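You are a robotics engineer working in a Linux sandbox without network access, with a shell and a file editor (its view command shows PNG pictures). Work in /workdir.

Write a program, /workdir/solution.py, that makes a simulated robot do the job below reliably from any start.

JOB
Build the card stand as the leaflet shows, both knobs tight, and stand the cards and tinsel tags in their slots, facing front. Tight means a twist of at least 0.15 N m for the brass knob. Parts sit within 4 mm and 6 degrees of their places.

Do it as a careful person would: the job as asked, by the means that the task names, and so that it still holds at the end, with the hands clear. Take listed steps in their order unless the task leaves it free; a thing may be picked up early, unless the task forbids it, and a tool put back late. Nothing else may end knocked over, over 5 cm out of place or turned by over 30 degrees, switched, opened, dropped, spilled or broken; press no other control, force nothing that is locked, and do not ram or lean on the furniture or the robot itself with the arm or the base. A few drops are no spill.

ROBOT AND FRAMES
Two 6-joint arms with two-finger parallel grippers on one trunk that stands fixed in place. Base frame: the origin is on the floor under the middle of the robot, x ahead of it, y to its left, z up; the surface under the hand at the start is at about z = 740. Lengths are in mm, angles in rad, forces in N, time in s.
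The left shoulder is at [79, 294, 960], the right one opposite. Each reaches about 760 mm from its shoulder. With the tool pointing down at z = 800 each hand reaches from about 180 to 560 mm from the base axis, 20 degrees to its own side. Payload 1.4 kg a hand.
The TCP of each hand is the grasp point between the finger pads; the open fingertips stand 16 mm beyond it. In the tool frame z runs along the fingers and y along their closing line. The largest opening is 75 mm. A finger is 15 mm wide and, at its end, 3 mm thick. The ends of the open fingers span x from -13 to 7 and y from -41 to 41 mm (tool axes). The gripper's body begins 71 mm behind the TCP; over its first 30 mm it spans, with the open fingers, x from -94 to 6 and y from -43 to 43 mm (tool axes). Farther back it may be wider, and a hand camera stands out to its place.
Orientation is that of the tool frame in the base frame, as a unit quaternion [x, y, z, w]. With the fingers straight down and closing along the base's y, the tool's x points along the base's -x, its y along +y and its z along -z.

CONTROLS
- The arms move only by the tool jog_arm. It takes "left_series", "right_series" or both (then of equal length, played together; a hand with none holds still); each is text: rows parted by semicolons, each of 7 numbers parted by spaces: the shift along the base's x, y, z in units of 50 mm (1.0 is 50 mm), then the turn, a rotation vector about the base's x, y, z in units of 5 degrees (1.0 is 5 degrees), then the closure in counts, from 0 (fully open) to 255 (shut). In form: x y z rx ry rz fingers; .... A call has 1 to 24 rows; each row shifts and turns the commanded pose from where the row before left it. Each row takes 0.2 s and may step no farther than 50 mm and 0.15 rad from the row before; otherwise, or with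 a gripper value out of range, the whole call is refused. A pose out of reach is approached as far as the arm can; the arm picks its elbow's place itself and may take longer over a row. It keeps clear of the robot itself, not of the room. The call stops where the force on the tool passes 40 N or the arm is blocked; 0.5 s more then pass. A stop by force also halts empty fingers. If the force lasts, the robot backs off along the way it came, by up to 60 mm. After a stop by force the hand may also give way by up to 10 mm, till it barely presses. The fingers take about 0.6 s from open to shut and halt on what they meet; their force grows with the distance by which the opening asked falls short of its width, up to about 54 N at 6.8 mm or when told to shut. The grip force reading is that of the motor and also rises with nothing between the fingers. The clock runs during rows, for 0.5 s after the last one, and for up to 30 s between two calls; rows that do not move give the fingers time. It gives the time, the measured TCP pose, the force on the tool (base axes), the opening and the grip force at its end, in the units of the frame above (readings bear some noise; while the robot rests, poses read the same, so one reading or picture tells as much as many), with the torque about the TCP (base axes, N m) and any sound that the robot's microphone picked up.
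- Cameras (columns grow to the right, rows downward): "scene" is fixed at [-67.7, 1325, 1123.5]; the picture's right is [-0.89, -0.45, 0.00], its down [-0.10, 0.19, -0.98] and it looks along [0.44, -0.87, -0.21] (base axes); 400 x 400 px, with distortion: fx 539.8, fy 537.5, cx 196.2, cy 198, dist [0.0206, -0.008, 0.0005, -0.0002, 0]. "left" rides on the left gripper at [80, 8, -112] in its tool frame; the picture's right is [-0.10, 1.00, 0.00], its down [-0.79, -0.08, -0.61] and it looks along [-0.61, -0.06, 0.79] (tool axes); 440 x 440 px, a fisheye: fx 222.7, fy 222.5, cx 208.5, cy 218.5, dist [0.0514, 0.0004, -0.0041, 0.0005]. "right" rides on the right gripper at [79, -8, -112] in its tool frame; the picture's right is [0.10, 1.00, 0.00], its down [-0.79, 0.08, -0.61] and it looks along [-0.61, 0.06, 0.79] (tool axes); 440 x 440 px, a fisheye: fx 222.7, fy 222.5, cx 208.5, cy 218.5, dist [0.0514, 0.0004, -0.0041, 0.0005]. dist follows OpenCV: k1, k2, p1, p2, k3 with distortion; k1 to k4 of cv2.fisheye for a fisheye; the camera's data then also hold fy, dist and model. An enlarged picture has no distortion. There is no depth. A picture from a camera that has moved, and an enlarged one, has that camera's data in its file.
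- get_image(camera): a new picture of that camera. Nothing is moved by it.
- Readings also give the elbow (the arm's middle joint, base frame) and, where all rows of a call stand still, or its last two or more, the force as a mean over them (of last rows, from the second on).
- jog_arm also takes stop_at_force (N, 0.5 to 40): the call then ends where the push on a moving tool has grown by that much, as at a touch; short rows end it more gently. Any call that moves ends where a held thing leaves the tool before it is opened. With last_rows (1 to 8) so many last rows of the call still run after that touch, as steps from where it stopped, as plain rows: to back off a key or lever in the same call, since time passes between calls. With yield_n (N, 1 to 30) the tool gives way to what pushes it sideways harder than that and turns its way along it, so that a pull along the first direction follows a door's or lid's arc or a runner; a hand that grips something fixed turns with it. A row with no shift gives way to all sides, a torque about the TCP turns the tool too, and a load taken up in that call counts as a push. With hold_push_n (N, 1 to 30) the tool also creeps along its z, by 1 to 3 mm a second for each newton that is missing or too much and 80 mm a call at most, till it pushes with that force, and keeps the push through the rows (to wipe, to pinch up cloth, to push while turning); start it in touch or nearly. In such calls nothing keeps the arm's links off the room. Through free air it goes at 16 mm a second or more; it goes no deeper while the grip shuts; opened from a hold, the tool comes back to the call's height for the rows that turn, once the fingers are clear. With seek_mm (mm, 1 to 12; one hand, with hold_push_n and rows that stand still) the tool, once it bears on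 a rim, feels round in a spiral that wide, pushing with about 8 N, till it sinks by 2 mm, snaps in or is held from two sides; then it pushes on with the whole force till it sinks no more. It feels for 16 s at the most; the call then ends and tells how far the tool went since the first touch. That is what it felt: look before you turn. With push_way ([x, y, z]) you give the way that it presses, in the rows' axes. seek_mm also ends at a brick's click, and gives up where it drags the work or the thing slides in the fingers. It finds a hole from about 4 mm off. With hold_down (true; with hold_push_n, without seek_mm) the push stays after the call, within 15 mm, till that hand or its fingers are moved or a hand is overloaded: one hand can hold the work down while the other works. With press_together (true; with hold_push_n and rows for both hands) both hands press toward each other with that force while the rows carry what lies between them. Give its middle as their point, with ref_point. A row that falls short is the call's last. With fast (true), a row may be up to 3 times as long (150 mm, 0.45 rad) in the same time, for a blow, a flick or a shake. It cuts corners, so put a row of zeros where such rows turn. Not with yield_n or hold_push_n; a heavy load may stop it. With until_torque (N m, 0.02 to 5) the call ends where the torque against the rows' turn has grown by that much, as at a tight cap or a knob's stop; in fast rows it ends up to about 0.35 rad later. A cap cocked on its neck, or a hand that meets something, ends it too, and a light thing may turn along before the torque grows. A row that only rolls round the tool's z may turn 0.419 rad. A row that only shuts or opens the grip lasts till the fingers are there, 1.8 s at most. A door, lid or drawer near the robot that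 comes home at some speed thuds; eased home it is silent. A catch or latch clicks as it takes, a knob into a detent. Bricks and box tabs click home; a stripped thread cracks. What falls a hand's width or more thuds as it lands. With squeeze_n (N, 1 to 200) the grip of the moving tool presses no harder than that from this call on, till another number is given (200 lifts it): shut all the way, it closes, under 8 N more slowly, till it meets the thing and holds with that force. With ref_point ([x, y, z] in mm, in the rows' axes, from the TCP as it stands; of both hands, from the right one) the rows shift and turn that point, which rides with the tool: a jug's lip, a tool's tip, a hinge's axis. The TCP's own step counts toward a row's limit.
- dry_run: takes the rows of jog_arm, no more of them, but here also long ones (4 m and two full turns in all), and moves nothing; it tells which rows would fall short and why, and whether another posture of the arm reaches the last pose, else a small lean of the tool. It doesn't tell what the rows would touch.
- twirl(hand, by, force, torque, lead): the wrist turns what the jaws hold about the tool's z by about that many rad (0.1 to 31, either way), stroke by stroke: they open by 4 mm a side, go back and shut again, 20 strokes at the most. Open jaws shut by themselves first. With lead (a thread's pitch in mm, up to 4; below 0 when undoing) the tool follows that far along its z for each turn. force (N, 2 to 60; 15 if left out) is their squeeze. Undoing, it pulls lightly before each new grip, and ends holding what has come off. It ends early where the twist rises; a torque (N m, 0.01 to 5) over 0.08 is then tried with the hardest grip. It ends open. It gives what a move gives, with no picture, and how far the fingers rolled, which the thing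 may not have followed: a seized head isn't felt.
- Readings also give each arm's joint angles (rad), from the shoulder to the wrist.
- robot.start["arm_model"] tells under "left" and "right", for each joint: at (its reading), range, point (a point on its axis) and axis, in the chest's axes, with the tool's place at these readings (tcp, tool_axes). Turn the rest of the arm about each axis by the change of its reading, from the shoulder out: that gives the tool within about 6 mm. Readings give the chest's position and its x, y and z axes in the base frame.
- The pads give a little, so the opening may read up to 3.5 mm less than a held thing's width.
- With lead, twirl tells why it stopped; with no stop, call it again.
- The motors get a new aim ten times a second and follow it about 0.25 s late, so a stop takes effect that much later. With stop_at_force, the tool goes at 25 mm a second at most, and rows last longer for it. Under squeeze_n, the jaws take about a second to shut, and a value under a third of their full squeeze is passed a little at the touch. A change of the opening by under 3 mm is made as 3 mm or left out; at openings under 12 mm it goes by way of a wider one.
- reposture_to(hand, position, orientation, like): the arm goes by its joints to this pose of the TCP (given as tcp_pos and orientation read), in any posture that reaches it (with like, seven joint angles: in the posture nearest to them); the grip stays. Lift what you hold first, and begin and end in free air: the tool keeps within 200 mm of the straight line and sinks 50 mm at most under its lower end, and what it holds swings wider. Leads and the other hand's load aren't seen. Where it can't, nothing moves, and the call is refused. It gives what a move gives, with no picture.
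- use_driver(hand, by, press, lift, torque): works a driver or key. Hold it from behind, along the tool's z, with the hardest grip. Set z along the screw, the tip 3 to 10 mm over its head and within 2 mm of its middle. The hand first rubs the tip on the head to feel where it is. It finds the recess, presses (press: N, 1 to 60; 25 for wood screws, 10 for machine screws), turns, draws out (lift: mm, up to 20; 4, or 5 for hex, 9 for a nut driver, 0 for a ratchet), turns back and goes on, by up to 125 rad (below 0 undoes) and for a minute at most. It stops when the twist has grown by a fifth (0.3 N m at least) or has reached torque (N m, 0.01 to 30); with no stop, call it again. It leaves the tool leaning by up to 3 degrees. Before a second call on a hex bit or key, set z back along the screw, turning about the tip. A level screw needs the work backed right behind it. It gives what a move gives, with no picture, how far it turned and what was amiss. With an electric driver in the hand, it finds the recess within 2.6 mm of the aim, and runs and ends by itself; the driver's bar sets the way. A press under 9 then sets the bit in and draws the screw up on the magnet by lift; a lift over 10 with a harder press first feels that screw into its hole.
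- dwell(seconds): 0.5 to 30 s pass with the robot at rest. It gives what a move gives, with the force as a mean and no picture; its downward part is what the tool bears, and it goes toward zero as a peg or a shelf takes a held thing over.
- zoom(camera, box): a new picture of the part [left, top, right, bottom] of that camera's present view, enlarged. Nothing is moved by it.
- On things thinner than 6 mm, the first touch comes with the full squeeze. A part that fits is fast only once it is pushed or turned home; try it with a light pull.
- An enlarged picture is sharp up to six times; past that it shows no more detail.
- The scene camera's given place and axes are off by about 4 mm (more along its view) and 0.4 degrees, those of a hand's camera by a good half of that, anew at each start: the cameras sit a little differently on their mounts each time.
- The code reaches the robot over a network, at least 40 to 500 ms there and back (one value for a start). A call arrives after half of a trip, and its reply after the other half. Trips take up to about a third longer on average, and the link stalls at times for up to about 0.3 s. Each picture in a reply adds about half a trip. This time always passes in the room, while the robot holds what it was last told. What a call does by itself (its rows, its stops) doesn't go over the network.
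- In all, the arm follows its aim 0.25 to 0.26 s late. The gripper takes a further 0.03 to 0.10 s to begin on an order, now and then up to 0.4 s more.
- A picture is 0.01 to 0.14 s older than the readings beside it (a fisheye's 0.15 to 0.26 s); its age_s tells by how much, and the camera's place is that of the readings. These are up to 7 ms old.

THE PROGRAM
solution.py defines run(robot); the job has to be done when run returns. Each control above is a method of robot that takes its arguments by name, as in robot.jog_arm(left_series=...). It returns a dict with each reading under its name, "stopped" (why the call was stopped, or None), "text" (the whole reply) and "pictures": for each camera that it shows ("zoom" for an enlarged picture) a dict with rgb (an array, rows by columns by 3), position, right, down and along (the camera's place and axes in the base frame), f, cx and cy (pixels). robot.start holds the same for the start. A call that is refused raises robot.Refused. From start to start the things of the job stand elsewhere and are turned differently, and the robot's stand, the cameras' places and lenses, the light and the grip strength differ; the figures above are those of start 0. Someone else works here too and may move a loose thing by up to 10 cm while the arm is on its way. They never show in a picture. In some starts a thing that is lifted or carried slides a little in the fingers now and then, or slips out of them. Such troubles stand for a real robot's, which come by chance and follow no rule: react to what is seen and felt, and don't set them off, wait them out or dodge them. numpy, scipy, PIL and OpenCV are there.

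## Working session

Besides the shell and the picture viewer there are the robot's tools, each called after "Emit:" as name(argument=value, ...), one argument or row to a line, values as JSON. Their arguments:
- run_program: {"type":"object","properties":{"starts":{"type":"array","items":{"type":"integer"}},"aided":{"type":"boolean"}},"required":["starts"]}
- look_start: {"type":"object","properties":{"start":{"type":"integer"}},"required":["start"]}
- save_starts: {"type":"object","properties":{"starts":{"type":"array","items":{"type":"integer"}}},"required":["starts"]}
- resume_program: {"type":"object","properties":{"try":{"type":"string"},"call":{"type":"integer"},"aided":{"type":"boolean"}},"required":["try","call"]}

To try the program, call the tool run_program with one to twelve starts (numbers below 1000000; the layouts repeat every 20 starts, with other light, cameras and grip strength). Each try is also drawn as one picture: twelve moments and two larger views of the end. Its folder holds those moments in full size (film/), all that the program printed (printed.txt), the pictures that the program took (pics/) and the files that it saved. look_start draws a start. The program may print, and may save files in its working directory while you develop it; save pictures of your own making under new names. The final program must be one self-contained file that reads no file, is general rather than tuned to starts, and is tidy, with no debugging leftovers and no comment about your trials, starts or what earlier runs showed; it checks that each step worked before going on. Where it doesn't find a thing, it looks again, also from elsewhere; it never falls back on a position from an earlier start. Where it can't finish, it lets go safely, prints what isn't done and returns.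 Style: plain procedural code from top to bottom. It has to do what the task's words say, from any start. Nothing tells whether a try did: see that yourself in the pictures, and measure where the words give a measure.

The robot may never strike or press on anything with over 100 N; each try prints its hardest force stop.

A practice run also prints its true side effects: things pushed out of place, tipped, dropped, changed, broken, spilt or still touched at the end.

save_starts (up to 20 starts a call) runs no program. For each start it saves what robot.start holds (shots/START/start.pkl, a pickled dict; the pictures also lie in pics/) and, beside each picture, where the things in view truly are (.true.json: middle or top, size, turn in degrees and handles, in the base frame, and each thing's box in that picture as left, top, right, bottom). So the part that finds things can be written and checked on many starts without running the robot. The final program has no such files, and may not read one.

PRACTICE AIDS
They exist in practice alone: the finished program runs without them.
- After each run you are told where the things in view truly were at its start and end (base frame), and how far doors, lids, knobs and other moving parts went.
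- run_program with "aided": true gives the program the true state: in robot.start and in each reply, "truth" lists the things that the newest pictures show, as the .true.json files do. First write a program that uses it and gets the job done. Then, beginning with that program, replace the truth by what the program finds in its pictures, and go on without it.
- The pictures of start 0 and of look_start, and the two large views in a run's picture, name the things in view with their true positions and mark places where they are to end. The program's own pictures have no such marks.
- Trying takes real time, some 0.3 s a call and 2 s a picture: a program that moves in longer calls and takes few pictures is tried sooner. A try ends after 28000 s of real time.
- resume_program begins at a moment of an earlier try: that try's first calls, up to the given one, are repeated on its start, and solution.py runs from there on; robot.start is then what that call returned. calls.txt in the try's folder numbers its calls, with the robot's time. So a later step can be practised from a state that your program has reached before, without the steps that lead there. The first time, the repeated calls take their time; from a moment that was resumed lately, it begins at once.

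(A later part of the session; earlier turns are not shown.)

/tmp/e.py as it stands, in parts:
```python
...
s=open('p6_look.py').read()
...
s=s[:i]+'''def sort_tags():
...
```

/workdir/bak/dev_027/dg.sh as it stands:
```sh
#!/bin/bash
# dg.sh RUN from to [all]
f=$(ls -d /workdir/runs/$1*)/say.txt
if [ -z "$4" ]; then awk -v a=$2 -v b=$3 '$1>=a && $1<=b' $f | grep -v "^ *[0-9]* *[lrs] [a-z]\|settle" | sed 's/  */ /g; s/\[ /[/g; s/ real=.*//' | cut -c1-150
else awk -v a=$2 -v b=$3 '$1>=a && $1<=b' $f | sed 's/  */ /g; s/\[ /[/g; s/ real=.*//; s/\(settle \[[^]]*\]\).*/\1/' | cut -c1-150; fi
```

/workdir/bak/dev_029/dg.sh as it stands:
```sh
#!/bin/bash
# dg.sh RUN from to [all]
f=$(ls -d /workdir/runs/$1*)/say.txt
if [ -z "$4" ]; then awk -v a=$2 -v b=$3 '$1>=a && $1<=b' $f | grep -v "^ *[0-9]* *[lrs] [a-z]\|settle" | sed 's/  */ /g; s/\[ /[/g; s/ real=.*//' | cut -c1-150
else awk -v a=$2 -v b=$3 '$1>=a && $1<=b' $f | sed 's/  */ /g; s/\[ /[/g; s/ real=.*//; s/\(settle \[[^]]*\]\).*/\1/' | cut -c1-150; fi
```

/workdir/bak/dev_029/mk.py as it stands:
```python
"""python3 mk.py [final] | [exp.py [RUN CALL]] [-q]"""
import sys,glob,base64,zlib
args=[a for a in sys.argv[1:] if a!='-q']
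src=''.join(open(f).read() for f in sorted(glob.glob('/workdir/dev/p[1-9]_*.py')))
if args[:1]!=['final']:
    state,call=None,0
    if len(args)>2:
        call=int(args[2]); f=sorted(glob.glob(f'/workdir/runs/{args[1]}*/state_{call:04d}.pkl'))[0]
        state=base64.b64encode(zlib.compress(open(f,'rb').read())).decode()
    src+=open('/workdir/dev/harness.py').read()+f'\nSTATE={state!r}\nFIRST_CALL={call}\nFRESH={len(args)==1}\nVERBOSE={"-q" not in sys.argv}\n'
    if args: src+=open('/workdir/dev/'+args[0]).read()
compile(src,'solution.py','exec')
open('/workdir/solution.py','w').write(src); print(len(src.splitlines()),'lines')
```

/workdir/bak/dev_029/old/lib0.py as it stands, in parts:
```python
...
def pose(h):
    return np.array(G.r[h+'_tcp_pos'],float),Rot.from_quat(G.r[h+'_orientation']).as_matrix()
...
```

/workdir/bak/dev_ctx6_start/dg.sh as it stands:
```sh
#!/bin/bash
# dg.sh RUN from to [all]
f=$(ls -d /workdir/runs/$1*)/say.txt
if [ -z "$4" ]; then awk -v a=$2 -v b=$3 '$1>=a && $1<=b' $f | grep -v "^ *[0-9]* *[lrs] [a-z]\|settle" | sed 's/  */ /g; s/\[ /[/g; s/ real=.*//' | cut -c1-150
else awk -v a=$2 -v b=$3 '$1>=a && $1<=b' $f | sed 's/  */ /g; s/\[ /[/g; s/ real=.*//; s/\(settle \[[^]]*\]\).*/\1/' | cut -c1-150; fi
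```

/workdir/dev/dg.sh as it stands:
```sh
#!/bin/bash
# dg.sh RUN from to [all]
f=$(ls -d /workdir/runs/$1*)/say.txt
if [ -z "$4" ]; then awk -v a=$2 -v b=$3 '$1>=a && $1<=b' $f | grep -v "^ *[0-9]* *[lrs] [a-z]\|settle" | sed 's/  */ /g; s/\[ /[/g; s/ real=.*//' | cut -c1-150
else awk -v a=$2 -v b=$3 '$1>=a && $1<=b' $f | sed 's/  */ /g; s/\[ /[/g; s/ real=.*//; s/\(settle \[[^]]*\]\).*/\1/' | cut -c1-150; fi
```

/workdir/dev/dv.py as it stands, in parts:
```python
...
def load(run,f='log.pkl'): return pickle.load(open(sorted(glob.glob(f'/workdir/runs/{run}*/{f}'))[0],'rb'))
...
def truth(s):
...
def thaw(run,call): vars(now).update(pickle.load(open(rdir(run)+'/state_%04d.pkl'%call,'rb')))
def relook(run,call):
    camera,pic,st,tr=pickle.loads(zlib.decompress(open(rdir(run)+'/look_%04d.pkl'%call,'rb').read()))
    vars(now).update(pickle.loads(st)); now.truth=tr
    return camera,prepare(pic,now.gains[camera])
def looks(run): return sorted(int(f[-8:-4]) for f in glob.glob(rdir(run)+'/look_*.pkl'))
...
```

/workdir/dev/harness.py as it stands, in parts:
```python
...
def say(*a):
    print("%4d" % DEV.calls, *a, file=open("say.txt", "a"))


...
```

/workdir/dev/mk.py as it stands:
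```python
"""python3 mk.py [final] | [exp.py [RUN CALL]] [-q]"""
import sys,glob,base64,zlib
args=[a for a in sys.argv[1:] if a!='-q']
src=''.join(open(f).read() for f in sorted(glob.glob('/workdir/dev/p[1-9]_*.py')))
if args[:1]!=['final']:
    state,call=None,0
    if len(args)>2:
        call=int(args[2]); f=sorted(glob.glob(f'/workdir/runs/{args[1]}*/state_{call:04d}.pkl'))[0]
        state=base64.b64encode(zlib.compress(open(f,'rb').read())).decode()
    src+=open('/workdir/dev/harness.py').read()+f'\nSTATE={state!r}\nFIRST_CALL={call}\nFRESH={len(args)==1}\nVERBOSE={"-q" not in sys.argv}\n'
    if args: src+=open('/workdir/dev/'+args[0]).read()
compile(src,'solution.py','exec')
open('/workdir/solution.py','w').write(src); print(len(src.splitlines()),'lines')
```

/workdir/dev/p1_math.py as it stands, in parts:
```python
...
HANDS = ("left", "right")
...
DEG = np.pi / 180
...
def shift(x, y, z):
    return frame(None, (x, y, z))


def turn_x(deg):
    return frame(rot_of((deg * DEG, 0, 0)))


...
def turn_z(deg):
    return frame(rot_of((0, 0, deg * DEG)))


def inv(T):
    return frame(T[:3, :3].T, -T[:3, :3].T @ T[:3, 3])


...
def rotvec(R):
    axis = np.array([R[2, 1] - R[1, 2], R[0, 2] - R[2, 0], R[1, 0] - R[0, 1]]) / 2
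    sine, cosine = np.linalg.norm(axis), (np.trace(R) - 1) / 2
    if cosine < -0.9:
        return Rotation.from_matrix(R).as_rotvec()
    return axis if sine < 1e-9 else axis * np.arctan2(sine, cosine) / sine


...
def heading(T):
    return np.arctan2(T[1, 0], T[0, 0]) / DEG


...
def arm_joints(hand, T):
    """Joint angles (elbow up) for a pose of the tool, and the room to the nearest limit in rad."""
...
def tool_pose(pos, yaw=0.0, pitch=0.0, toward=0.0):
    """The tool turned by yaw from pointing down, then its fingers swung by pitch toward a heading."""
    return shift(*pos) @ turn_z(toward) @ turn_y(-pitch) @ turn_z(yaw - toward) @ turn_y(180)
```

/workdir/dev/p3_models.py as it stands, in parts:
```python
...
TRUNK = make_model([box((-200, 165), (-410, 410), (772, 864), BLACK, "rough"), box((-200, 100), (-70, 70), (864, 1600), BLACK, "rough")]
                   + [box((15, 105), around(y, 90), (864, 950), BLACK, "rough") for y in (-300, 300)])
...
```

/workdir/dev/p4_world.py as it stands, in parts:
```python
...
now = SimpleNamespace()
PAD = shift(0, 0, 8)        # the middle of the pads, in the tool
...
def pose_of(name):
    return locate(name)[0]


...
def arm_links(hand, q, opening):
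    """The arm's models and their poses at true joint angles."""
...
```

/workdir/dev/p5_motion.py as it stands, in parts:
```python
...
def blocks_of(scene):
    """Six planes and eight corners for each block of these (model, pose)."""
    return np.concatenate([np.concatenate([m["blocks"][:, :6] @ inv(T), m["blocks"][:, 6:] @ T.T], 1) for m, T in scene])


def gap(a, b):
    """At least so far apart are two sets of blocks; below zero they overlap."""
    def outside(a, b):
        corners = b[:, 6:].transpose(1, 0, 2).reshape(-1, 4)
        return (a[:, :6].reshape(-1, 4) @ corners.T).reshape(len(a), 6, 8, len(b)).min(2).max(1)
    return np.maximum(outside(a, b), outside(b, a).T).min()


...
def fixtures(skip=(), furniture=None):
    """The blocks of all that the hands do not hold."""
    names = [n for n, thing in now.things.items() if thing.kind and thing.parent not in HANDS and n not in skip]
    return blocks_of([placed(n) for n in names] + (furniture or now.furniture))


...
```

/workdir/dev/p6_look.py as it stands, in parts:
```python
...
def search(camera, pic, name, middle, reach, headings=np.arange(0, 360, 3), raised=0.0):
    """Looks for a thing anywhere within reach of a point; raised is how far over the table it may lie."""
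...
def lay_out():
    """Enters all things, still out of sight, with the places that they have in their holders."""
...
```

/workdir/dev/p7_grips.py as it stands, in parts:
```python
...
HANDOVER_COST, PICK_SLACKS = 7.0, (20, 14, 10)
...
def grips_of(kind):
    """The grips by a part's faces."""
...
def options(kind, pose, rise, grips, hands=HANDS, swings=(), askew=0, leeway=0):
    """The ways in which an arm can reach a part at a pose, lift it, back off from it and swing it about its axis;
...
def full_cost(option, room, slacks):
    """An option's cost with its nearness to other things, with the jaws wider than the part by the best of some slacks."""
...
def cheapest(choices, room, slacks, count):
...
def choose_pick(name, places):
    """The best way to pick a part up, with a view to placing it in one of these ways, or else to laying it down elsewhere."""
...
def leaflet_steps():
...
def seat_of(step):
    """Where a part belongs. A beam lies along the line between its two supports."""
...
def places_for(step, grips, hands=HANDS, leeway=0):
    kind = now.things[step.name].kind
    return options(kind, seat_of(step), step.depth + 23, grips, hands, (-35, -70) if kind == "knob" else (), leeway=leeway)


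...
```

View /workdir/pics/a.png

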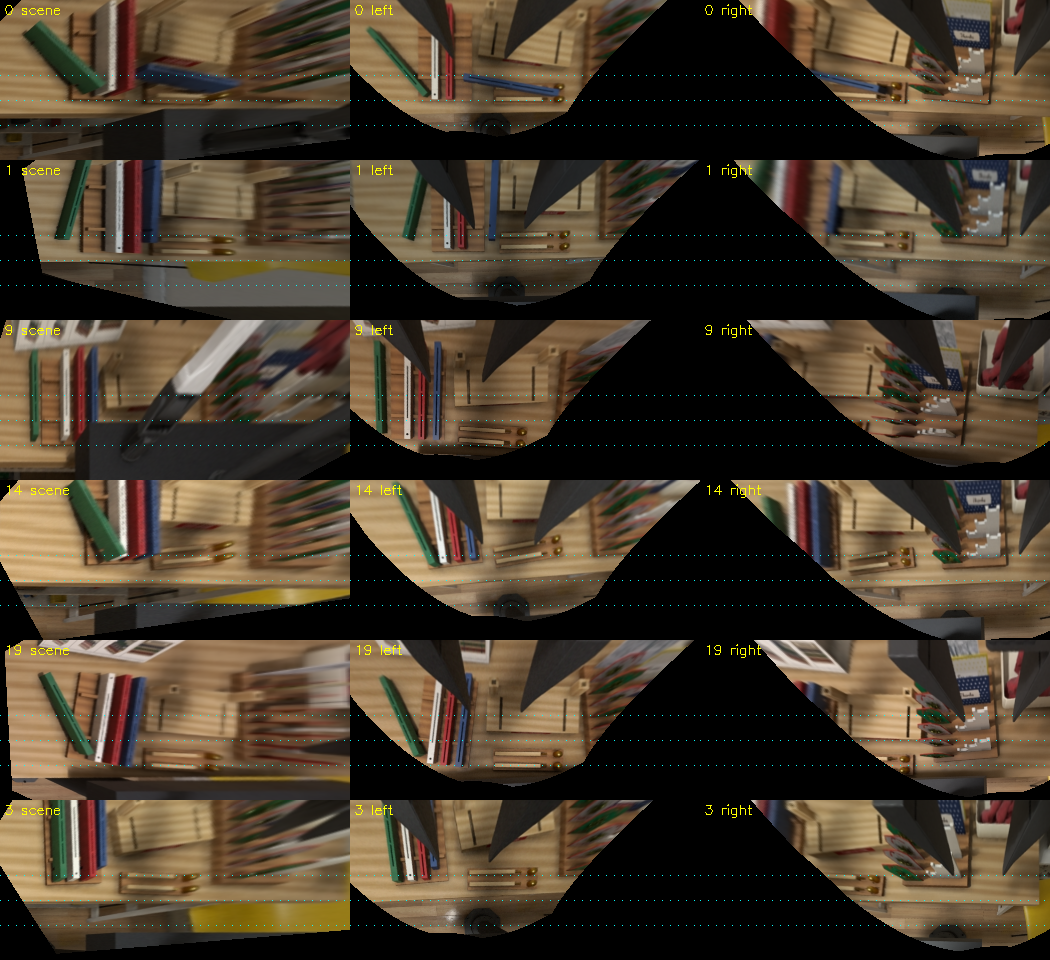

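```bash
cd /workdir/dev; sed -n 1,30p dv.py | cut -c1-160; cat > /tmp/q.py <<'E'
exec(open('/workdir/dev/dv.py').read())
import pickle,glob
camera,pic=relook("030_start40",max(looks("030_start40")))
tb=blocks_of([(TRUNK,np.eye(4))])
rows=[]
for d in sorted(glob.glob('/workdir/runs/0[23]*/log.pkl'))[-16:]:
    log=pickle.load(open(d,'rb'))
    for c,n,kw,r in log:
        if n!='jog_arm': continue
        for h in HANDS:
            if h+'_series' not in kw or r[h+'_tcp_pos'][0]>290: continue
            q=np.delete(np.array(r[h+'_joint angles']),2)
            now.arms[h].error[:]=0
            links=arm_links(h,q,r[h+'_width']); hb=blocks_of(links[:1])
            g=[gap(hb[:1],tb),gap(hb[1:2],tb),gap(hb[2:4],tb),gap(hb[4:],tb),gap(blocks_of(links[1:2]),tb),gap(blocks_of(links[2:3]),tb)]
            hit="robot's body" in r['text']
            if hit or min(g)<33: rows.append((not hit,min(g),d[14:25],c,h[0],np.round(g).astype(int),round(r[h+'_width']),np.round(r[h+'_tcp_pos'])))
rows.sort(key=lambda r:r[:2])
seen=set()
for r in rows:
    key=(r[0],r[2],r[3]//4)
    if key in seen: continue
    seen.add(key); print('ok ' if r[0] else 'HIT',*r[2:])
    if len(seen)>30: break
E
python3 /tmp/q.py
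```

```text
import glob,pickle,time,json,sys
for _f in sorted(glob.glob('/workdir/dev/p[1-9]_*.py')): exec(compile(open(_f).read(),_f,'exec'))
from PIL import Image
np.set_printoptions(precision=2,suppress=True,linewidth=170)
def load(run,f='log.pkl'): return pickle.load(open(sorted(glob.glob(f'/workdir/runs/{run}*/{f}'))[0],'rb'))
def overlay(pic,scene,groups,up,k=2):
    im=cv2.resize(pic['rgb'],None,fx=k,fy=k,interpolation=cv2.INTER_CUBIC)
    for w in groups:
        f=edge_samples(pic,scene,w,up,spread(.01,.01))
        if not f: continue
        tot,_=edge_match(f,np.zeros(len(f['uv'])),0.8)
        for uv,t in zip(f['uv'],tot):
            cv2.circle(im,tuple(np.round(((uv+.5)*k-.5)*8).astype(int)),7,(0,255,0) if t>.08 else (255,0,255),-1,cv2.LINE_AA,3)
    return im
def sheet(ims,cols,path='/workdir/pics/a.png',rot=True):
    h=max(i.shape[0] for i in ims); w=max(i.shape[1] for i in ims)
    W=np.zeros((h*((len(ims)+cols-1)//cols),w*cols,3),np.uint8)
    for n,i in enumerate(ims): W[n//cols*h:n//cols*h+i.shape[0],n%cols*w:n%cols*w+i.shape[1]]=i[::-1,::-1] if rot else i
    Image.fromarray(W).save(path)
def ray(pic,C,u,v,rot=True):
    if rot: u,v=439-u,439-v
    x=(u+.5-pic['cx'])/pic['f']; y=(v+.5-pic['cy'])/pic.get('fy',pic['f'])
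    if pic.get('model')=='fisheye':
        r=np.hypot(x,y); t=r; k=pic['dist']
        for _ in range(9): t=r/(1+k[0]*t**2+k[1]*t**4+k[2]*t**6+k[3]*t**8)
        x,y=x/r*np.tan(t),y/r*np.tan(t)
    W=inv(C); return W[:3,3],W[:3,:3]@unit(np.array([x,y,1]))
def onplane(r,ax,val): o,d=r; return (o+d*(val-o[ax])/d[ax]).round(1)
def truth(s):
    seen={}
HIT 030_start49 604 l [16 40 -8 -2 64 34] 44 [198.   3. 817.]
HIT 030_start49 612 l [ 2 26 33 -1 71 30] 44 [200.   2. 812.]
HIT 030_start49 622 l [ 3 29 21  0 24 65] 44 [198.  14. 780.]
HIT 030_start49 625 l [ 3 29 21  0 24 65] 44 [198.  14. 780.]
HIT 030_start54 842 r [15 36 52  2 82 85] 36 [ 202. -385.  807.]
HIT 030_start40 793 r [13 34 50  2 66 70] 36 [ 200. -322.  806.]
HIT 029_start19 17 r [20 36 40 23 77 31] 28 [217.  23. 807.]
HIT 030_start54 831 r [24 38 43 25 37 73] 36 [ 228. -395.  763.]
HIT 030_start40 784 r [32 46 68 34 37 61] 36 [ 246. -337.  765.]
HIT 030_start40 781 r [35 49 71 40 37 62] 30 [ 249. -338.  765.]
ok  030_start49 607 l [44 67 -9 -4 63 35] 44 [195.   9. 843.]
ok  030_start49 602 l [12 34 -5 -1 72 37] 44 [197.  10. 810.]
ok  027_start5/ 340 l [-1 16 44  6 50 46] 24 [213.  -3. 796.]
ok  030_start54 840 r [16 37 53 -1 82 86] 36 [ 197. -380.  807.]
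ok  030_start49 614 l [ 2 26 33 -1 71 30] 44 [200.   2. 812.]
ok  027_start5/ 339 l [ 0 16 45  8 25 46] 24 [216.  -8. 770.]
ok  030_start49 624 l [ 3 29 21  0 24 65] 44 [198.  14. 780.]
ok  029_start19 25 r [ 1 21 37 10 60 32] 13 [192. -14. 797.]
ok  030_start49 621 l [ 4 30 18  1 21 63] 44 [198.  13. 776.]
ok  030_start54 844 r [14 35 51  1 81 85] 36 [ 200. -384.  806.]
ok  030_start48 315 r [ 3 10 76  8  6  2] 40 [ 229.  -10. 1016.]
ok  030_start59 229 r [ 2 23 39 11 66 20] 13 [194.  28. 800.]
ok  030_start48 317 r [10 17 83 20  6  2] 20 [237.   8. 986.]
ok  027_start5/ 744 l [32 61 28 16 40  2] 1 [ 211. -150.  843.]
ok  030_start59 227 r [ 2 18 28  5 44 19] 28 [197.  35. 776.]
ok  027_start5/ 334 l [ 2 31 47  3 62 58] 38 [216.  15. 812.]
ok  030_start49 610 l [ 5 30 38  2 67 34] 44 [203.   9. 810.]
ok  027_start5/ 743 l [31 61 29  6 41  2] 23 [ 212. -150.  843.]
ok  027_start5/ 739 l [56 68 43 17 33  3] 23 [ 204. -127.  873.]
ok  029_start19 23 r [ 3 20 31  6 40 32] 28 [196.  -6. 773.]
ok  030_start49 618 l [ 6 32 24  3 59 87] 44 [199.  27. 810.]
```

```bash
cd /workdir/dev; grep -n "def thaw" -A8 dv.py | cut -c1-200; ls ../runs/030_start40/state* | tail -9 | xargs -n1 basename | tr '\n' ' '; cat > /tmp/q.py <<'E'
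exec(open('/workdir/dev/dv.py').read())
for run in ("030_start40","030_start54"):
    c=[k for k in looks(run) if k<(781 if run[-2:]=="40" else 827)][-1]
    camera,pic=relook(run,c); now.whim=0
    steps=leaflet_steps(); home=pose_of("rack"); print(run,home[:3,3],pose_of("base")[:3,3])
    for x in (300,285,270,255,240):
        now.things["rack"].pose=shift(x-home[0,3],0,0)@home; out=[]
        for name in ("winter card","yellow card"):
            st=[s for s in steps if s.name==name][0]; kind=now.things[name].kind
            picks=cheapest(options(kind,pose_of(name),35,grips_of(kind)),fixtures([name]),PICK_SLACKS,120)
            t=time.time()
            try:
                p=choose_pick(name,places_for(st,grips_of(kind))); s="ok %.1f %s"%(p.full,(p.grip.pose@PAD)[1:3,3].round())
            except Trouble: s="none"
            out.append("%s: %d picks, %s (%.0fs)"%(name[:6],len(picks),s,time.time()-t))
        print(x,out)
E
python3 /tmp/q.py; ./dg.sh 030_start54 820 925 | grep "short\|slide\|TROUBLE" | cut -c1-110 | head -30
```

```text
46:def thaw(run,call): vars(now).update(pickle.load(open(rdir(run)+'/state_%04d.pkl'%call,'rb')))
47-def relook(run,call):
48-    camera,pic,st,tr=pickle.loads(zlib.decompress(open(rdir(run)+'/look_%04d.pkl'%call,'rb').read()))
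49-    vars(now).update(pickle.loads(st)); now.truth=tr
50-    return camera,prepare(pic,now.gains[camera])
51-def looks(run): return sorted(int(f[-8:-4]) for f in glob.glob(rdir(run)+'/look_*.pkl'))
52-def drawn(camera,pic,names,k=1.5):
53-    all_names,scene,up=view_from(pose_of(camera+' camera'))
54-    im=overlay(pic,scene,[[all_names.index(n)] for n in names],up,k)
state_0624.pkl state_0755.pkl state_0786.pkl state_0788.pkl state_0789.pkl state_0790.pkl state_0791.pkl state_0792.pkl state_0813.pkl 030_start40 [ 321.82 -378.4   740.21] [462.92   9.57 740.99]
300 ['winter: 0 picks, none (0s)', 'yellow: 72 picks, ok 2.1 [-35.  94.] (1s)']
285 ['winter: 0 picks, none (0s)', 'yellow: 84 picks, ok 2.6 [ 0. 94.] (0s)']
270 ['winter: 0 picks, none (0s)', 'yellow: 91 picks, ok 1.6 [ 0. 94.] (0s)']
255 ['winter: 2 picks, ok 4.4 [-75. 113.] (0s)', 'yellow: 97 picks, ok 0.8 [ 0. 94.] (0s)']
240 ['winter: 44 picks, ok 2.1 [  0. 113.] (0s)', 'yellow: 103 picks, ok 0.1 [ 0. 94.] (0s)']
030_start54 [ 390.74 -432.74  740.1 ] [512.54 -34.81 740.38]
300 ['winter: 0 picks, none (0s)', 'yellow: 70 picks, ok 2.3 [-35.  94.] (1s)']
285 ['winter: 0 picks, none (0s)', 'yellow: 78 picks, ok 1.8 [-35.  94.] (0s)']
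270 ['winter: 2 picks, none (0s)', 'yellow: 88 picks, ok 1.9 [-35.  94.] (1s)']
255 ['winter: 24 picks, none (0s)', 'yellow: 92 picks, ok 1.5 [-35.  94.] (0s)']
240 ['winter: 58 picks, none (0s)', 'yellow: 91 picks, ok 1.0 [-35.  94.] (1s)']
 831 TROUBLE rack a pose is out of reach
 833 TROUBLE winter card no grip on the winter card
 835 TROUBLE winter card no grip on the winter card
 836 TROUBLE winter card no grip on the winter card
 837 TROUBLE winter card no grip on the winter card
 838 TROUBLE winter card no grip on the winter card
 839 TROUBLE winter card no grip on the winter card
 839 slide rack [array([390.7, -432.7])]
 845 TROUBLE rack a pose is out of reach
 847 slide rack [array([390.7, -432.7])]
 854 short {'right': array([75. , -5.9, 0. ])} 32.1
 855 short {'right': array([74.2, -5.5, 0. ])} 32.1
 856 short {'right': array([73.6, -5.4, 0. ])} 32.1
 860 TROUBLE rack the rack does not slide
 862 slide rack [array([390.7, -432.7])]
 869 short {'right': array([76.3, -5.7, 0. ])} 32.2
 870 short {'right': array([75.8, -5.4, 0. ])} 32.2
 871 short {'right': array([74.8, -5.2, 0. ])} 32.2
 875 TROUBLE rack the rack does not slide
 878 slide rack [array([390.7, -432.7])]
 886 TROUBLE rack the right hand does not get to its grip
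 888 slide rack [array([390.7, -432.7])]
 896 short {'right': array([76.8, -5.3, 0. ])} 32.2
 897 short {'right': array([76.2, -5.3, 0. ])} 32.2
 898 short {'right': array([75.1, -5.2, 0. ])} 32.2
 902 TROUBLE rack the rack does not slide
 904 slide rack [array([390.7, -432.7])]
 912 short {'right': array([76.9, -6.1, 0. ])} 32.1
 913 short {'right': array([76.1, -5.9, 0. ])} 32.1
 914 short {'right': array([75.5, -5.8, 0. ])} 32.1
```

```bash
cd /workdir/dev; grep -n "def tool_pose" -A8 p1_math.py p4_world.py | cut -d- -f3- ; cat > x2.py <<'E'
def experiment():
    lay_out()
    for y in (-290,-340,-400):
        for yaw in (-90,90):
            out=[]
            for roll in (-40,-25,0,25):
                def tool(x): return shift(x,y,757)@turn_x(roll)@tool_pose((0,0,0),yaw)@inv(PAD)
                a=now.arms["right"].aim; rows=[]; xs=list(range(320,190,-10))
                for T in [shift(0,0,100)@tool(330)]+[tool(x) for x in xs]:
                    step=[*(T[:3,3]-a[:3,3])/50,*rotvec(T[:3,:3]@a[:3,:3].T)/(5*DEG)]
                    rows.append(" ".join("%.4f"%v for v in step)+" 150"); a=T
                try: t=now.robot.dry_run(right_series=";".join(rows))["text"]
                except Exception as e: t=str(e)
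                import re
                m=re.search(r"row (\d+)[^:]*: ([^;]*)",t)
                if m:
                    k=int(m.group(1)); x=xs[max(k-2,0)]; q,mg=arm_joints("right",tool(x))
                    out.append("r%d: x%d %s el%.2f"%(roll,x,m.group(2)[-12:],q[2]))
                else: out.append("r%d: ok el%.2f"%(roll,arm_joints("right",tool(200))[0][2]))
            say(y,yaw," | ".join(out))
    say(t[:400])
E
python3 mk.py x2.py
```

```text
p1_math.py:152:def tool_pose(pos, yaw=0.0, pitch=0.0, toward=0.0):
    """The tool turned by yaw from pointing down, then its fingers swung by pitch toward a heading."""
    return shift(*pos) @ turn_z(toward) @ turn_y(-pitch) @ turn_z(yaw - toward) @ turn_y(180)
2330 lines
```

Emit:
run_program(
  starts=[14],
)

```text
start 14: the program ran to its end; ended at 8 s after 24 calls; force stops 0; side effects: none; picture: runs/031_start14/film.png
truly, at the start (base frame, mm): stand base middle [596.0, -41.0, 768.0], turned -93.0 degrees; stepped side middle [393.0, -436.0, 804.0], turned -89.0 degrees; stepped side middle [473.0, -435.0, 804.0], turned -89.0 degrees; red rail middle [539.0, 252.0, 770.0], turned 2.0 degrees; green rail middle [519.0, 386.0, 765.0], turned 21.0 degrees; blue rail middle [541.0, 200.0, 770.0], turned 2.0 degrees; post middle [375.0, 15.0, 753.0], turned 95.0 degrees; post middle [419.0, 19.0, 753.0], turned 95.0 degrees; top bar middle [537.0, 304.0, 767.0], turned 2.0 degrees; tinsel tag middle [412.0, -312.0, 795.0], turned -89.0 degrees; tinsel tag middle [455.0, -312.0, 795.0], turned -89.0 degrees; tinsel tag middle [541.0, -311.0, 795.0], turned -89.0 degrees; tinsel tag middle [626.0, -310.0, 795.0], turned -89.0 degrees; tinsel tag middle [369.0, -313.0, 795.0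], turned -89.0 degrees; tinsel tag middle [498.0, -312.0, 795.0], turned -89.0 degrees; tinsel tag middle [584.0, -311.0, 795.0], turned -89.0 degrees
truly, at the end (base frame, mm): stand base middle [596.0, -41.0, 768.0], turned -93.0 degrees; stepped side middle [393.0, -436.0, 804.0], turned -89.0 degrees; stepped side middle [473.0, -435.0, 804.0], turned -89.0 degrees; red rail middle [539.0, 252.0, 770.0], turned 2.0 degrees; green rail middle [519.0, 386.0, 765.0], turned 21.0 degrees; blue rail middle [541.0, 200.0, 770.0], turned 2.0 degrees; post middle [375.0, 15.0, 753.0], turned 95.0 degrees; post middle [419.0, 19.0, 753.0], turned 95.0 degrees; top bar middle [537.0, 304.0, 767.0], turned 2.0 degrees; tinsel tag middle [412.0, -312.0, 795.0], turned -89.0 degrees; tinsel tag middle [455.0, -312.0, 795.0], turned -89.0 degrees; tinsel tag middle [541.0, -311.0, 795.0], turned -89.0 degrees; tinsel tag middle [626.0, -310.0, 795.0], turned -89.0 degrees; tinsel tag middle [369.0, -313.0, 795.0], turned -89.0 degrees; tinsel tag middle [498.0, -312.0, 795.0], turned -89.0 degrees; tinsel tag middle [584.0, -311.0, 795.0], turned -89.0 degrees
```

```bash
cd /workdir/dev; cat ../runs/031*/say.txt | cut -c1-200 | head -20
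```

```text
   4 -290 -90 r-40: x260 he shoulder) el2.48 | r-25: x220 robot's body el2.75 | r0: x220 robot's body el2.79 | r25: x220 robot's body el2.63
   8 -290 90 r-40: x220 robot's body el2.40 | r-25: x220 robot's body el2.58 | r0: x220 robot's body el2.77 | r25: x220 robot's body el2.78
  12 -340 -90 r-40: x220 robot's body el2.75 | r-25: x220 robot's body el2.81 | r0: x220 robot's body el2.73 | r25: x220 robot's body el2.48
  16 -340 90 r-40: x220 robot's body el2.57 | r-25: x220 robot's body el2.71 | r0: x220 robot's body el2.81 | r25: x220 robot's body el2.69
  20 -400 -90 r-40: x220 robot's body el2.85 | r-25: x220 robot's body el2.80 | r0: x220 robot's body el2.59 | r25: x220 robot's body el2.27
  24 -400 90 r-40: x220 robot's body el2.73 | r-25: x220 robot's body el2.82 | r0: x220 robot's body el2.77 | r25: x320 he shoulder) el2.18
  24 right hand would fall short: row 2, 3, 4, 5, 6, 7, 8, 9, 10, 11, 12, 13, 14 (row 2: joint 6 at its end (1 is at the shoulder); short by 66.0 mm and 0.017 rad; no clear posture reaches the last po
  24 == end t=0 real=6 pics=0 cpu=0
```

```bash
cd /workdir/dev; cat > /tmp/q.py <<'E'
exec(open('/workdir/dev/dv.py').read())
run="030_start54"
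c=[k for k in looks(run) if k<827][-1]
camera,pic=relook(run,c); now.whim=0
steps=leaflet_steps(); home=pose_of("rack"); base=pose_of("base")
now.things["rack"].pose=shift(235-home[0,3],0,0)@home
name="winter card"; st=[s for s in steps if s.name==name][0]; kind=name
for y in (-80,-40,40):
  for x in (515,505,495,485,470,455):
    now.things["base"].pose=shift(x-base[0,3],y-base[1,3],0)@base
    pl=places_for(st,grips_of(kind)); ch=cheapest(pl,fixtures([name]),[12],40)
    t=time.time()
    try:
        p=choose_pick(name,pl); s="ok %.1f %s"%(p.full,(p.grip.pose@PAD)[1:3,3].round())
    except Trouble: s="none"
    print(y,x,len(pl),len(ch),[(o.hand[0],round(o.full,1),(o.grip.pose@PAD)[1:3,3].round(),o.tool[1:3,2].round(1)) for o in ch[:1]],s,"%.0fs"%(time.time()-t))
import json
for s in range(20):
    tr=truth(s) if 0 else None
E
python3 /tmp/q.py; python3 - <<'E'
import json,glob
for s in range(20):
    d={}
    for f in glob.glob('/workdir/shots/%d/pics/*.true.json'%s)+glob.glob('/workdir/shots/%d/*.true.json'%s):
        j=json.load(open(f)); j=j if isinstance(j,list) else j.get('things',j)
        for t in j: d.setdefault(t['name'],set()).add(tuple(t.get('middle',t.get('top'))[:2]))
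    px=sum(p[0] for p in d['post'])/len(d['post'])
    print(s,list(d['stand base'])[0],'tray',round(px),'->',round(px+126-16),end=' ; ')
E
```

```text
-80 515 8 4 [('l', np.float64(6.9), array([75., 89.]), array([-1., -0.]))] ok 0.1 [  0. 113.] 0s
-80 505 9 5 [('l', np.float64(6.3), array([75., 57.]), array([-1. , -0.3]))] ok 0.1 [  0. 113.] 0s
-80 495 9 5 [('l', np.float64(5.0), array([75., 57.]), array([-1. , -0.3]))] ok 1.2 [  0. 113.] 0s
-80 485 10 6 [('l', np.float64(4.1), array([75., 57.]), array([-1. , -0.3]))] ok 1.2 [  0. 113.] 0s
-80 470 14 10 [('l', np.float64(4.1), array([75., 89.]), array([-1. , -0.3]))] ok 1.2 [  0. 113.] 1s
-80 455 15 11 [('l', np.float64(3.3), array([ 44., 113.]), array([-1. , -0.3]))] ok 1.2 [  0. 113.] 1s
-40 515 1 0 [] none 0s
-40 505 2 1 [('l', np.float64(6.5), array([75., 57.]), array([-1. , -0.3]))] ok 0.9 [  0. 113.] 1s
-40 495 2 1 [('l', np.float64(5.2), array([75., 57.]), array([-1. , -0.3]))] ok 0.9 [  0. 113.] 1s
-40 485 6 2 [('l', np.float64(4.6), array([75., 57.]), array([-1. , -0.3]))] ok 0.9 [  0. 113.] 1s
-40 470 11 6 [('l', np.float64(4.6), array([75., 89.]), array([-1. , -0.3]))] ok 0.9 [  0. 113.] 0s
-40 455 16 8 [('l', np.float64(3.8), array([ 44., 113.]), array([-1. , -0.3]))] ok 0.9 [  0. 113.] 1s
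40 515 3 1 [('r', np.float64(6.3), array([-75.,  57.]), array([ 1. , -0.3]))] ok 0.1 [  0. 113.] 0s
40 505 4 1 [('r', np.float64(5.0), array([-75.,  57.]), array([ 1. , -0.3]))] ok 0.1 [  0. 113.] 1s
40 495 7 3 [('r', np.float64(4.6), array([-75.,  57.]), array([ 1. , -0.3]))] ok 0.1 [  0. 113.] 1s
40 485 11 7 [('r', np.float64(4.5), array([-75.,  89.]), array([ 1. , -0.3]))] ok 0.1 [  0. 113.] 1s
40 470 17 11 [('r', np.float64(3.8), array([-44., 113.]), array([ 1. , -0.3]))] ok 0.1 [  0. 113.] 1s
40 455 19 11 [('r', np.float64(3.7), array([-44., 113.]), array([ 1. , -0.3]))] ok 0.1 [  0. 113.] 1sTraceback (most recent call last):
  File "<stdin>", line 6, in <module>
TypeError: 'NoneType' object is not subscriptable
```

```bash
cd /workdir/dev; cat > /tmp/q.py <<'E'
exec(open('/workdir/dev/dv.py').read())
run="030_start54"
c=[k for k in looks(run) if k<827][-1]
camera,pic=relook(run,c); now.whim=0
steps={s.name:s for s in leaflet_steps()}; home=pose_of("rack"); base=pose_of("base")
print(heading(base))
now.things["rack"].pose=shift(235-home[0,3],0,0)@home
for x,y,yaw in ((515,-40,0),(515,-40,3),(515,-40,6),(515,-10,0),(515,-10,4),(515,-10,-4),(515,20,-4),(515,60,-4),(515,110,0),(500,-10,0),(480,-10,0)):
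    now.things["base"].pose=shift(x,y,base[2,3])@turn_z(yaw); out=[]
    for name in ("winter card","knob 0","knob 1","navy card","yellow card"):
        kind=now.things[name].kind
        pl=places_for(steps[name],grips_of(kind)); ch=cheapest(pl,fixtures([name]),[12],10)
        out.append("%s %2d %s"%(name[:6],len(pl),"%s%.1f"%(ch[0].hand[0],ch[0].full) if ch else "----"))
    print(x,y,yaw," | ".join(out))
E
python3 /tmp/q.py; sed -n 30,45p dv.py | cut -c1-140
```

```text
-1.016382045153762
515 -40 0 winter  2 l6.7 | knob 0 28 r4.9 | knob 1 24 r3.8 | navy c 84 r2.7 | yellow 33 l4.2
515 -40 3 winter 10 l4.2 | knob 0 30 r4.9 | knob 1 24 r3.8 | navy c 81 l2.9 | yellow 22 l4.1
515 -40 6 winter 14 l4.1 | knob 0 30 l5.5 | knob 1 24 r3.5 | navy c 72 l2.0 | yellow 21 l3.6
515 -10 0 winter  3 ---- | knob 0 30 l4.8 | knob 1 26 r3.5 | navy c 79 l3.2 | yellow 53 r3.4
515 -10 4 winter  4 l4.5 | knob 0 32 l5.5 | knob 1 26 r3.5 | navy c 82 l2.3 | yellow 27 l3.2
515 -10 -4 winter  9 r5.0 | knob 0 26 l4.8 | knob 1 30 r3.8 | navy c 32 r2.7 | yellow 83 r1.8
515 20 -4 winter  5 r4.5 | knob 0 26 l4.8 | knob 1 28 r3.8 | navy c 25 r3.2 | yellow 81 r2.3
515 60 -4 winter 10 r4.1 | knob 0 20 l5.5 | knob 1 30 r3.5 | navy c 21 r4.1 | yellow 82 r2.9
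515 110 0 winter  8 r6.1 | knob 0 24 l5.5 | knob 1 26 r3.5 | navy c 15 r4.1 | yellow 85 l2.2
500 -10 0 winter  8 l5.8 | knob 0 32 l5.5 | knob 1 30 r3.8 | navy c 98 r2.2 | yellow 76 r3.0
480 -10 0 winter 15 l4.9 | knob 0 38 l5.5 | knob 1 36 r3.8 | navy c 99 l1.4 | yellow 89 r1.7
    seen={}
    for c in ['scene','left','right']:
        for t in json.load(open(f'/workdir/shots/{s%20}/pics/000_{c}.true.json'))['things']: seen[(t['name'],tuple(t['centre']))]=t
    T=list(seen.values()); g=lambda n:sorted([t for t in T if t['name']==n],key=lambda t:t['centre'][0])
    b=g('stand base')[0]; sd=g('stepped side')[0]; po=g('post')
    o=dict(base=shift(*b['centre'][:2],740)@turn_z(b['yaw']+90),rack=shift(*sd['centre'][:2],740)@turn_z(sd['yaw']+90))
    a,c=np.array(po[0]['centre']),np.array(po[1]['centre']); m=(a+c)/2
    o['post tray']=shift(m[0],m[1],740)@turn_z(np.arctan2(*(c-a)[1::-1])/DEG); o['all']=T
    for n,k in(('red rail',)*2,('green rail',)*2,('blue rail',)*2,('top bar','bar')):
        t=g(n)[0]; o[k]=shift(*t['centre'])@turn_z(t['yaw']-90)@shift(0,0,-10 if k=='bar' else -13)
    return o
def fmt(T): return '(%.1f %.1f %.1f | %.1f)'%(*T[:3,3],heading(T))
import zlib
def say(*a): print(*a)
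def pretty(step): return "[%5.1f %5.1f %5.1f |%5.1f %5.1f %5.1f]" % tuple(step / [1, 1, 1, DEG, DEG, DEG])
def rdir(run): return sorted(glob.glob(f'/workdir/runs/{run}*'))[0]
```

```bash
cd /workdir/runs; for d in 0[12]* 030*; do f=$d/say.txt; [ -f $f ] || continue; n=$(grep -c "close_on" $f); [ $n -gt 0 ] || continue; echo -n "${d/_start/:}($n"; grep "TROUBLE.*left the tool" $f | awk '{printf " %s%s@%s",$3,$4,$1}'; echo -n ") "; done; echo
```

```text
021:5(4) 021:8(4) 023:2(8) 023:5(11) 023:8(8) 024:2(8) 024:5(4 post1@128) 024:8(5) 025:2(13 knob0@408 knob0@426 knob0@427) 025:5(8) 025:8(14) 026:2(1 post0@65) 026:5(10 bluerail@134) 027:2(2) 027:5(28) 028:14(5) 028:22(5) 028:9(4) 029:14(6) 029:19(6) 030:40(13) 030:41(14 knob1@641) 030:48(15) 030:49(16 redrail@81 knob0@544 knob0@562 knob0@581) 030:54(12) 030:59(13) 
```

```bash
cd /workdir/dev; python3 - <<'E'
import pickle,glob,re
for run,c in (("024_start5",128),("026_start2",65),("026_start5",134),("030_start49",81),("030_start41",641)):
    log=pickle.load(open('/workdir/runs/%s/log.pkl'%run,'rb')); print(run)
    for k,n,kw,r in log:
        if c-3<=k<=c and n=='jog_arm':
            h='left' if 'left_series' in kw else 'right'
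            print('  ',k,h[0],r['time_s'],[round(v) for v in r[h+'_tcp_pos']],r[h+'_width'],len(kw[h+'_series'].split(';')),(r['stopped'] or '')[:18],re.findall('heard.*',r['text']))
E
./dg.sh 030_start49 81 100 | head -8
```

```text
024_start5
   125 l 322.9 [267, 69, 766] 12.9 1  []
   126 l 324.9 [263, 76, 791] 12.9 5  []
   127 r 330.0 [277, -437, 997] 30.0 20  []
   128 l 331.9 [300, 50, 823] 0.0 22 stopped in row 4 ( []
026_start2
   63 r 115.8 [403, -108, 967] 58.0 6  []
   65 l 120.0 [524, 30, 956] 0.0 19 stopped in row 13  []
026_start5
   131 l 320.9 [365, 354, 780] 42.6 10  []
   132 l 322.3 [364, 354, 779] 21.4 1  []
   133 l 324.3 [355, 351, 802] 21.4 5  []
   134 l 326.5 [400, 299, 914] 0.0 17 stopped in row 4 ( []
030_start49
   78 l 148.2 [377, 402, 777] 21.7 1  []
   79 l 149.8 [371, 400, 802] 21.7 5  []
   80 r 153.6 [264, -430, 1006] 20.5 15  []
   81 l 155.2 [420, 416, 933] 0.0 23 stopped in row 4 ( []
030_start41
   638 r 1447.8 [324, -123, 766] 44.5 14  []
   639 r 1448.8 [324, -125, 765] 23.9 1  []
   640 r 1450.4 [318, -132, 791] 23.9 5  []
   641 r 1452.6 [363, -131, 872] 0.0 16 stopped in row 5 ( ['heard: thud']
 81 STOPPED stopped in row 4 (left hand): the held thing left the tool; the commanded pose is now the measured one
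 81 TROUBLE red rail stopped in row 4 (left hand): the held thing left the tool; the commanded pose is now the measured one
 81 refind red rail
 83 == do_step red rail t=158
 83 refind red rail
 86 close_on left red rail pad [0. 0. 14.1] z [0. -0.5 -0.9]
 90 == insert left red rail t=174
 94 doubt 1.0235515784388576
```

```bash
cd /workdir/dev; cat > /tmp/q.py <<'E'
exec(open('/workdir/dev/dv.py').read())
from collections import Counter
thaw("030_start48",557); now.whim=0
st=[s for s in leaflet_steps() if s.name=="knob 1"][0]; name="knob 1"
print(pose_of(name)[:3,3],seat_of(st)[:3,3]); room=fixtures([name])
key=lambda o:(o.hand[0],round(np.degrees(np.arccos(-o.tool[2,2]))),int(np.sign(o.tool[2,0])))
pl=places_for(st,grips_of("knob")); print('places',Counter(map(key,pl))); print('free',Counter(key(o) for o in pl if full_cost(o,room,[12])<np.inf))
pk=options("knob",pose_of(name),35,grips_of("knob")); print('picks',sorted(Counter(map(key,pk)).items())); print('free',sorted(Counter(key(o) for o in pk if full_cost(o,room,PICK_SLACKS)<np.inf).items()))
print([ (g.number,g.pose[:3,2].round(2)) for g in grips_of("knob")][:4], len(grips_of("knob")))
for t in truth(0)['all']:
    if t['name'] in ('tinsel tag','stepped side'): print(t); 
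E
python3 /tmp/q.py | cut -c1-420 | head -8
```

```text
[287.77 -34.25 748.17] [ 537.8  -107.44  955.51]
places Counter({('l', 90, -1): 6, ('r', 45, -1): 4, ('r', 59, -1): 4, ('r', 60, -1): 4, ('r', 74, -1): 4, ('r', 75, -1): 4, ('l', 75, -1): 4, ('r', 44, -1): 2, ('l', 60, -1): 2, ('r', 89, -1): 2, ('r', 90, -1): 2, ('r', 30, -1): 2})
free Counter({('r', 74, -1): 4, ('r', 75, -1): 4, ('l', 75, -1): 2, ('r', 89, -1): 2, ('r', 90, -1): 2})
picks [(('l', 0, -1), 6), (('l', 0, 1), 18), (('l', 15, -1), 22), (('l', 15, 1), 20), (('l', 30, -1), 20), (('l', 30, 1), 12), (('l', 45, -1), 18), (('l', 45, 1), 10), (('l', 60, -1), 14), (('l', 60, 1), 8), (('l', 75, -1), 8), (('l', 75, 1), 4), (('r', 0, -1), 14), (('r', 0, 1), 10), (('r', 15, -1), 22), (('r', 15, 1), 26), (('r', 30, -1), 20), (('r', 30, 1), 16), (('r', 45, -1), 18), (('r', 45, 1), 12), (('r', 60, 
free [(('l', 0, -1), 6), (('l', 0, 1), 18), (('l', 15, -1), 14), (('l', 15, 1), 12), (('l', 30, -1), 8), (('l', 30, 1), 2), (('l', 45, -1), 6), (('r', 0, -1), 14), (('r', 0, 1), 10), (('r', 15, -1), 14), (('r', 15, 1), 18), (('r', 30, -1), 6), (('r', 30, 1), 2), (('r', 45, -1), 4)]
[(0, array([ 0., -0.,  1.])), (1, array([0., 0., 1.])), (2, array([ 0.  , -0.26,  0.97])), (3, array([ 0.  , -0.26,  0.97]))] 48
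{'name': 'stepped side', 'centre': [323.0, -377.0, 804.0], 'size': [120.0, 9.0, 116.0], 'yaw': -93.0, 'tilt': 0, 'foot_top_z': [746.0, 862.0], 'box': [221, 149, 293, 189]}
{'name': 'stepped side', 'centre': [403.0, -382.0, 804.0], 'size': [120.0, 9.0, 116.0], 'yaw': -93.0, 'tilt': 0, 'foot_top_z': [746.0, 862.0], 'box': [210, 189, 265, 233]}
```

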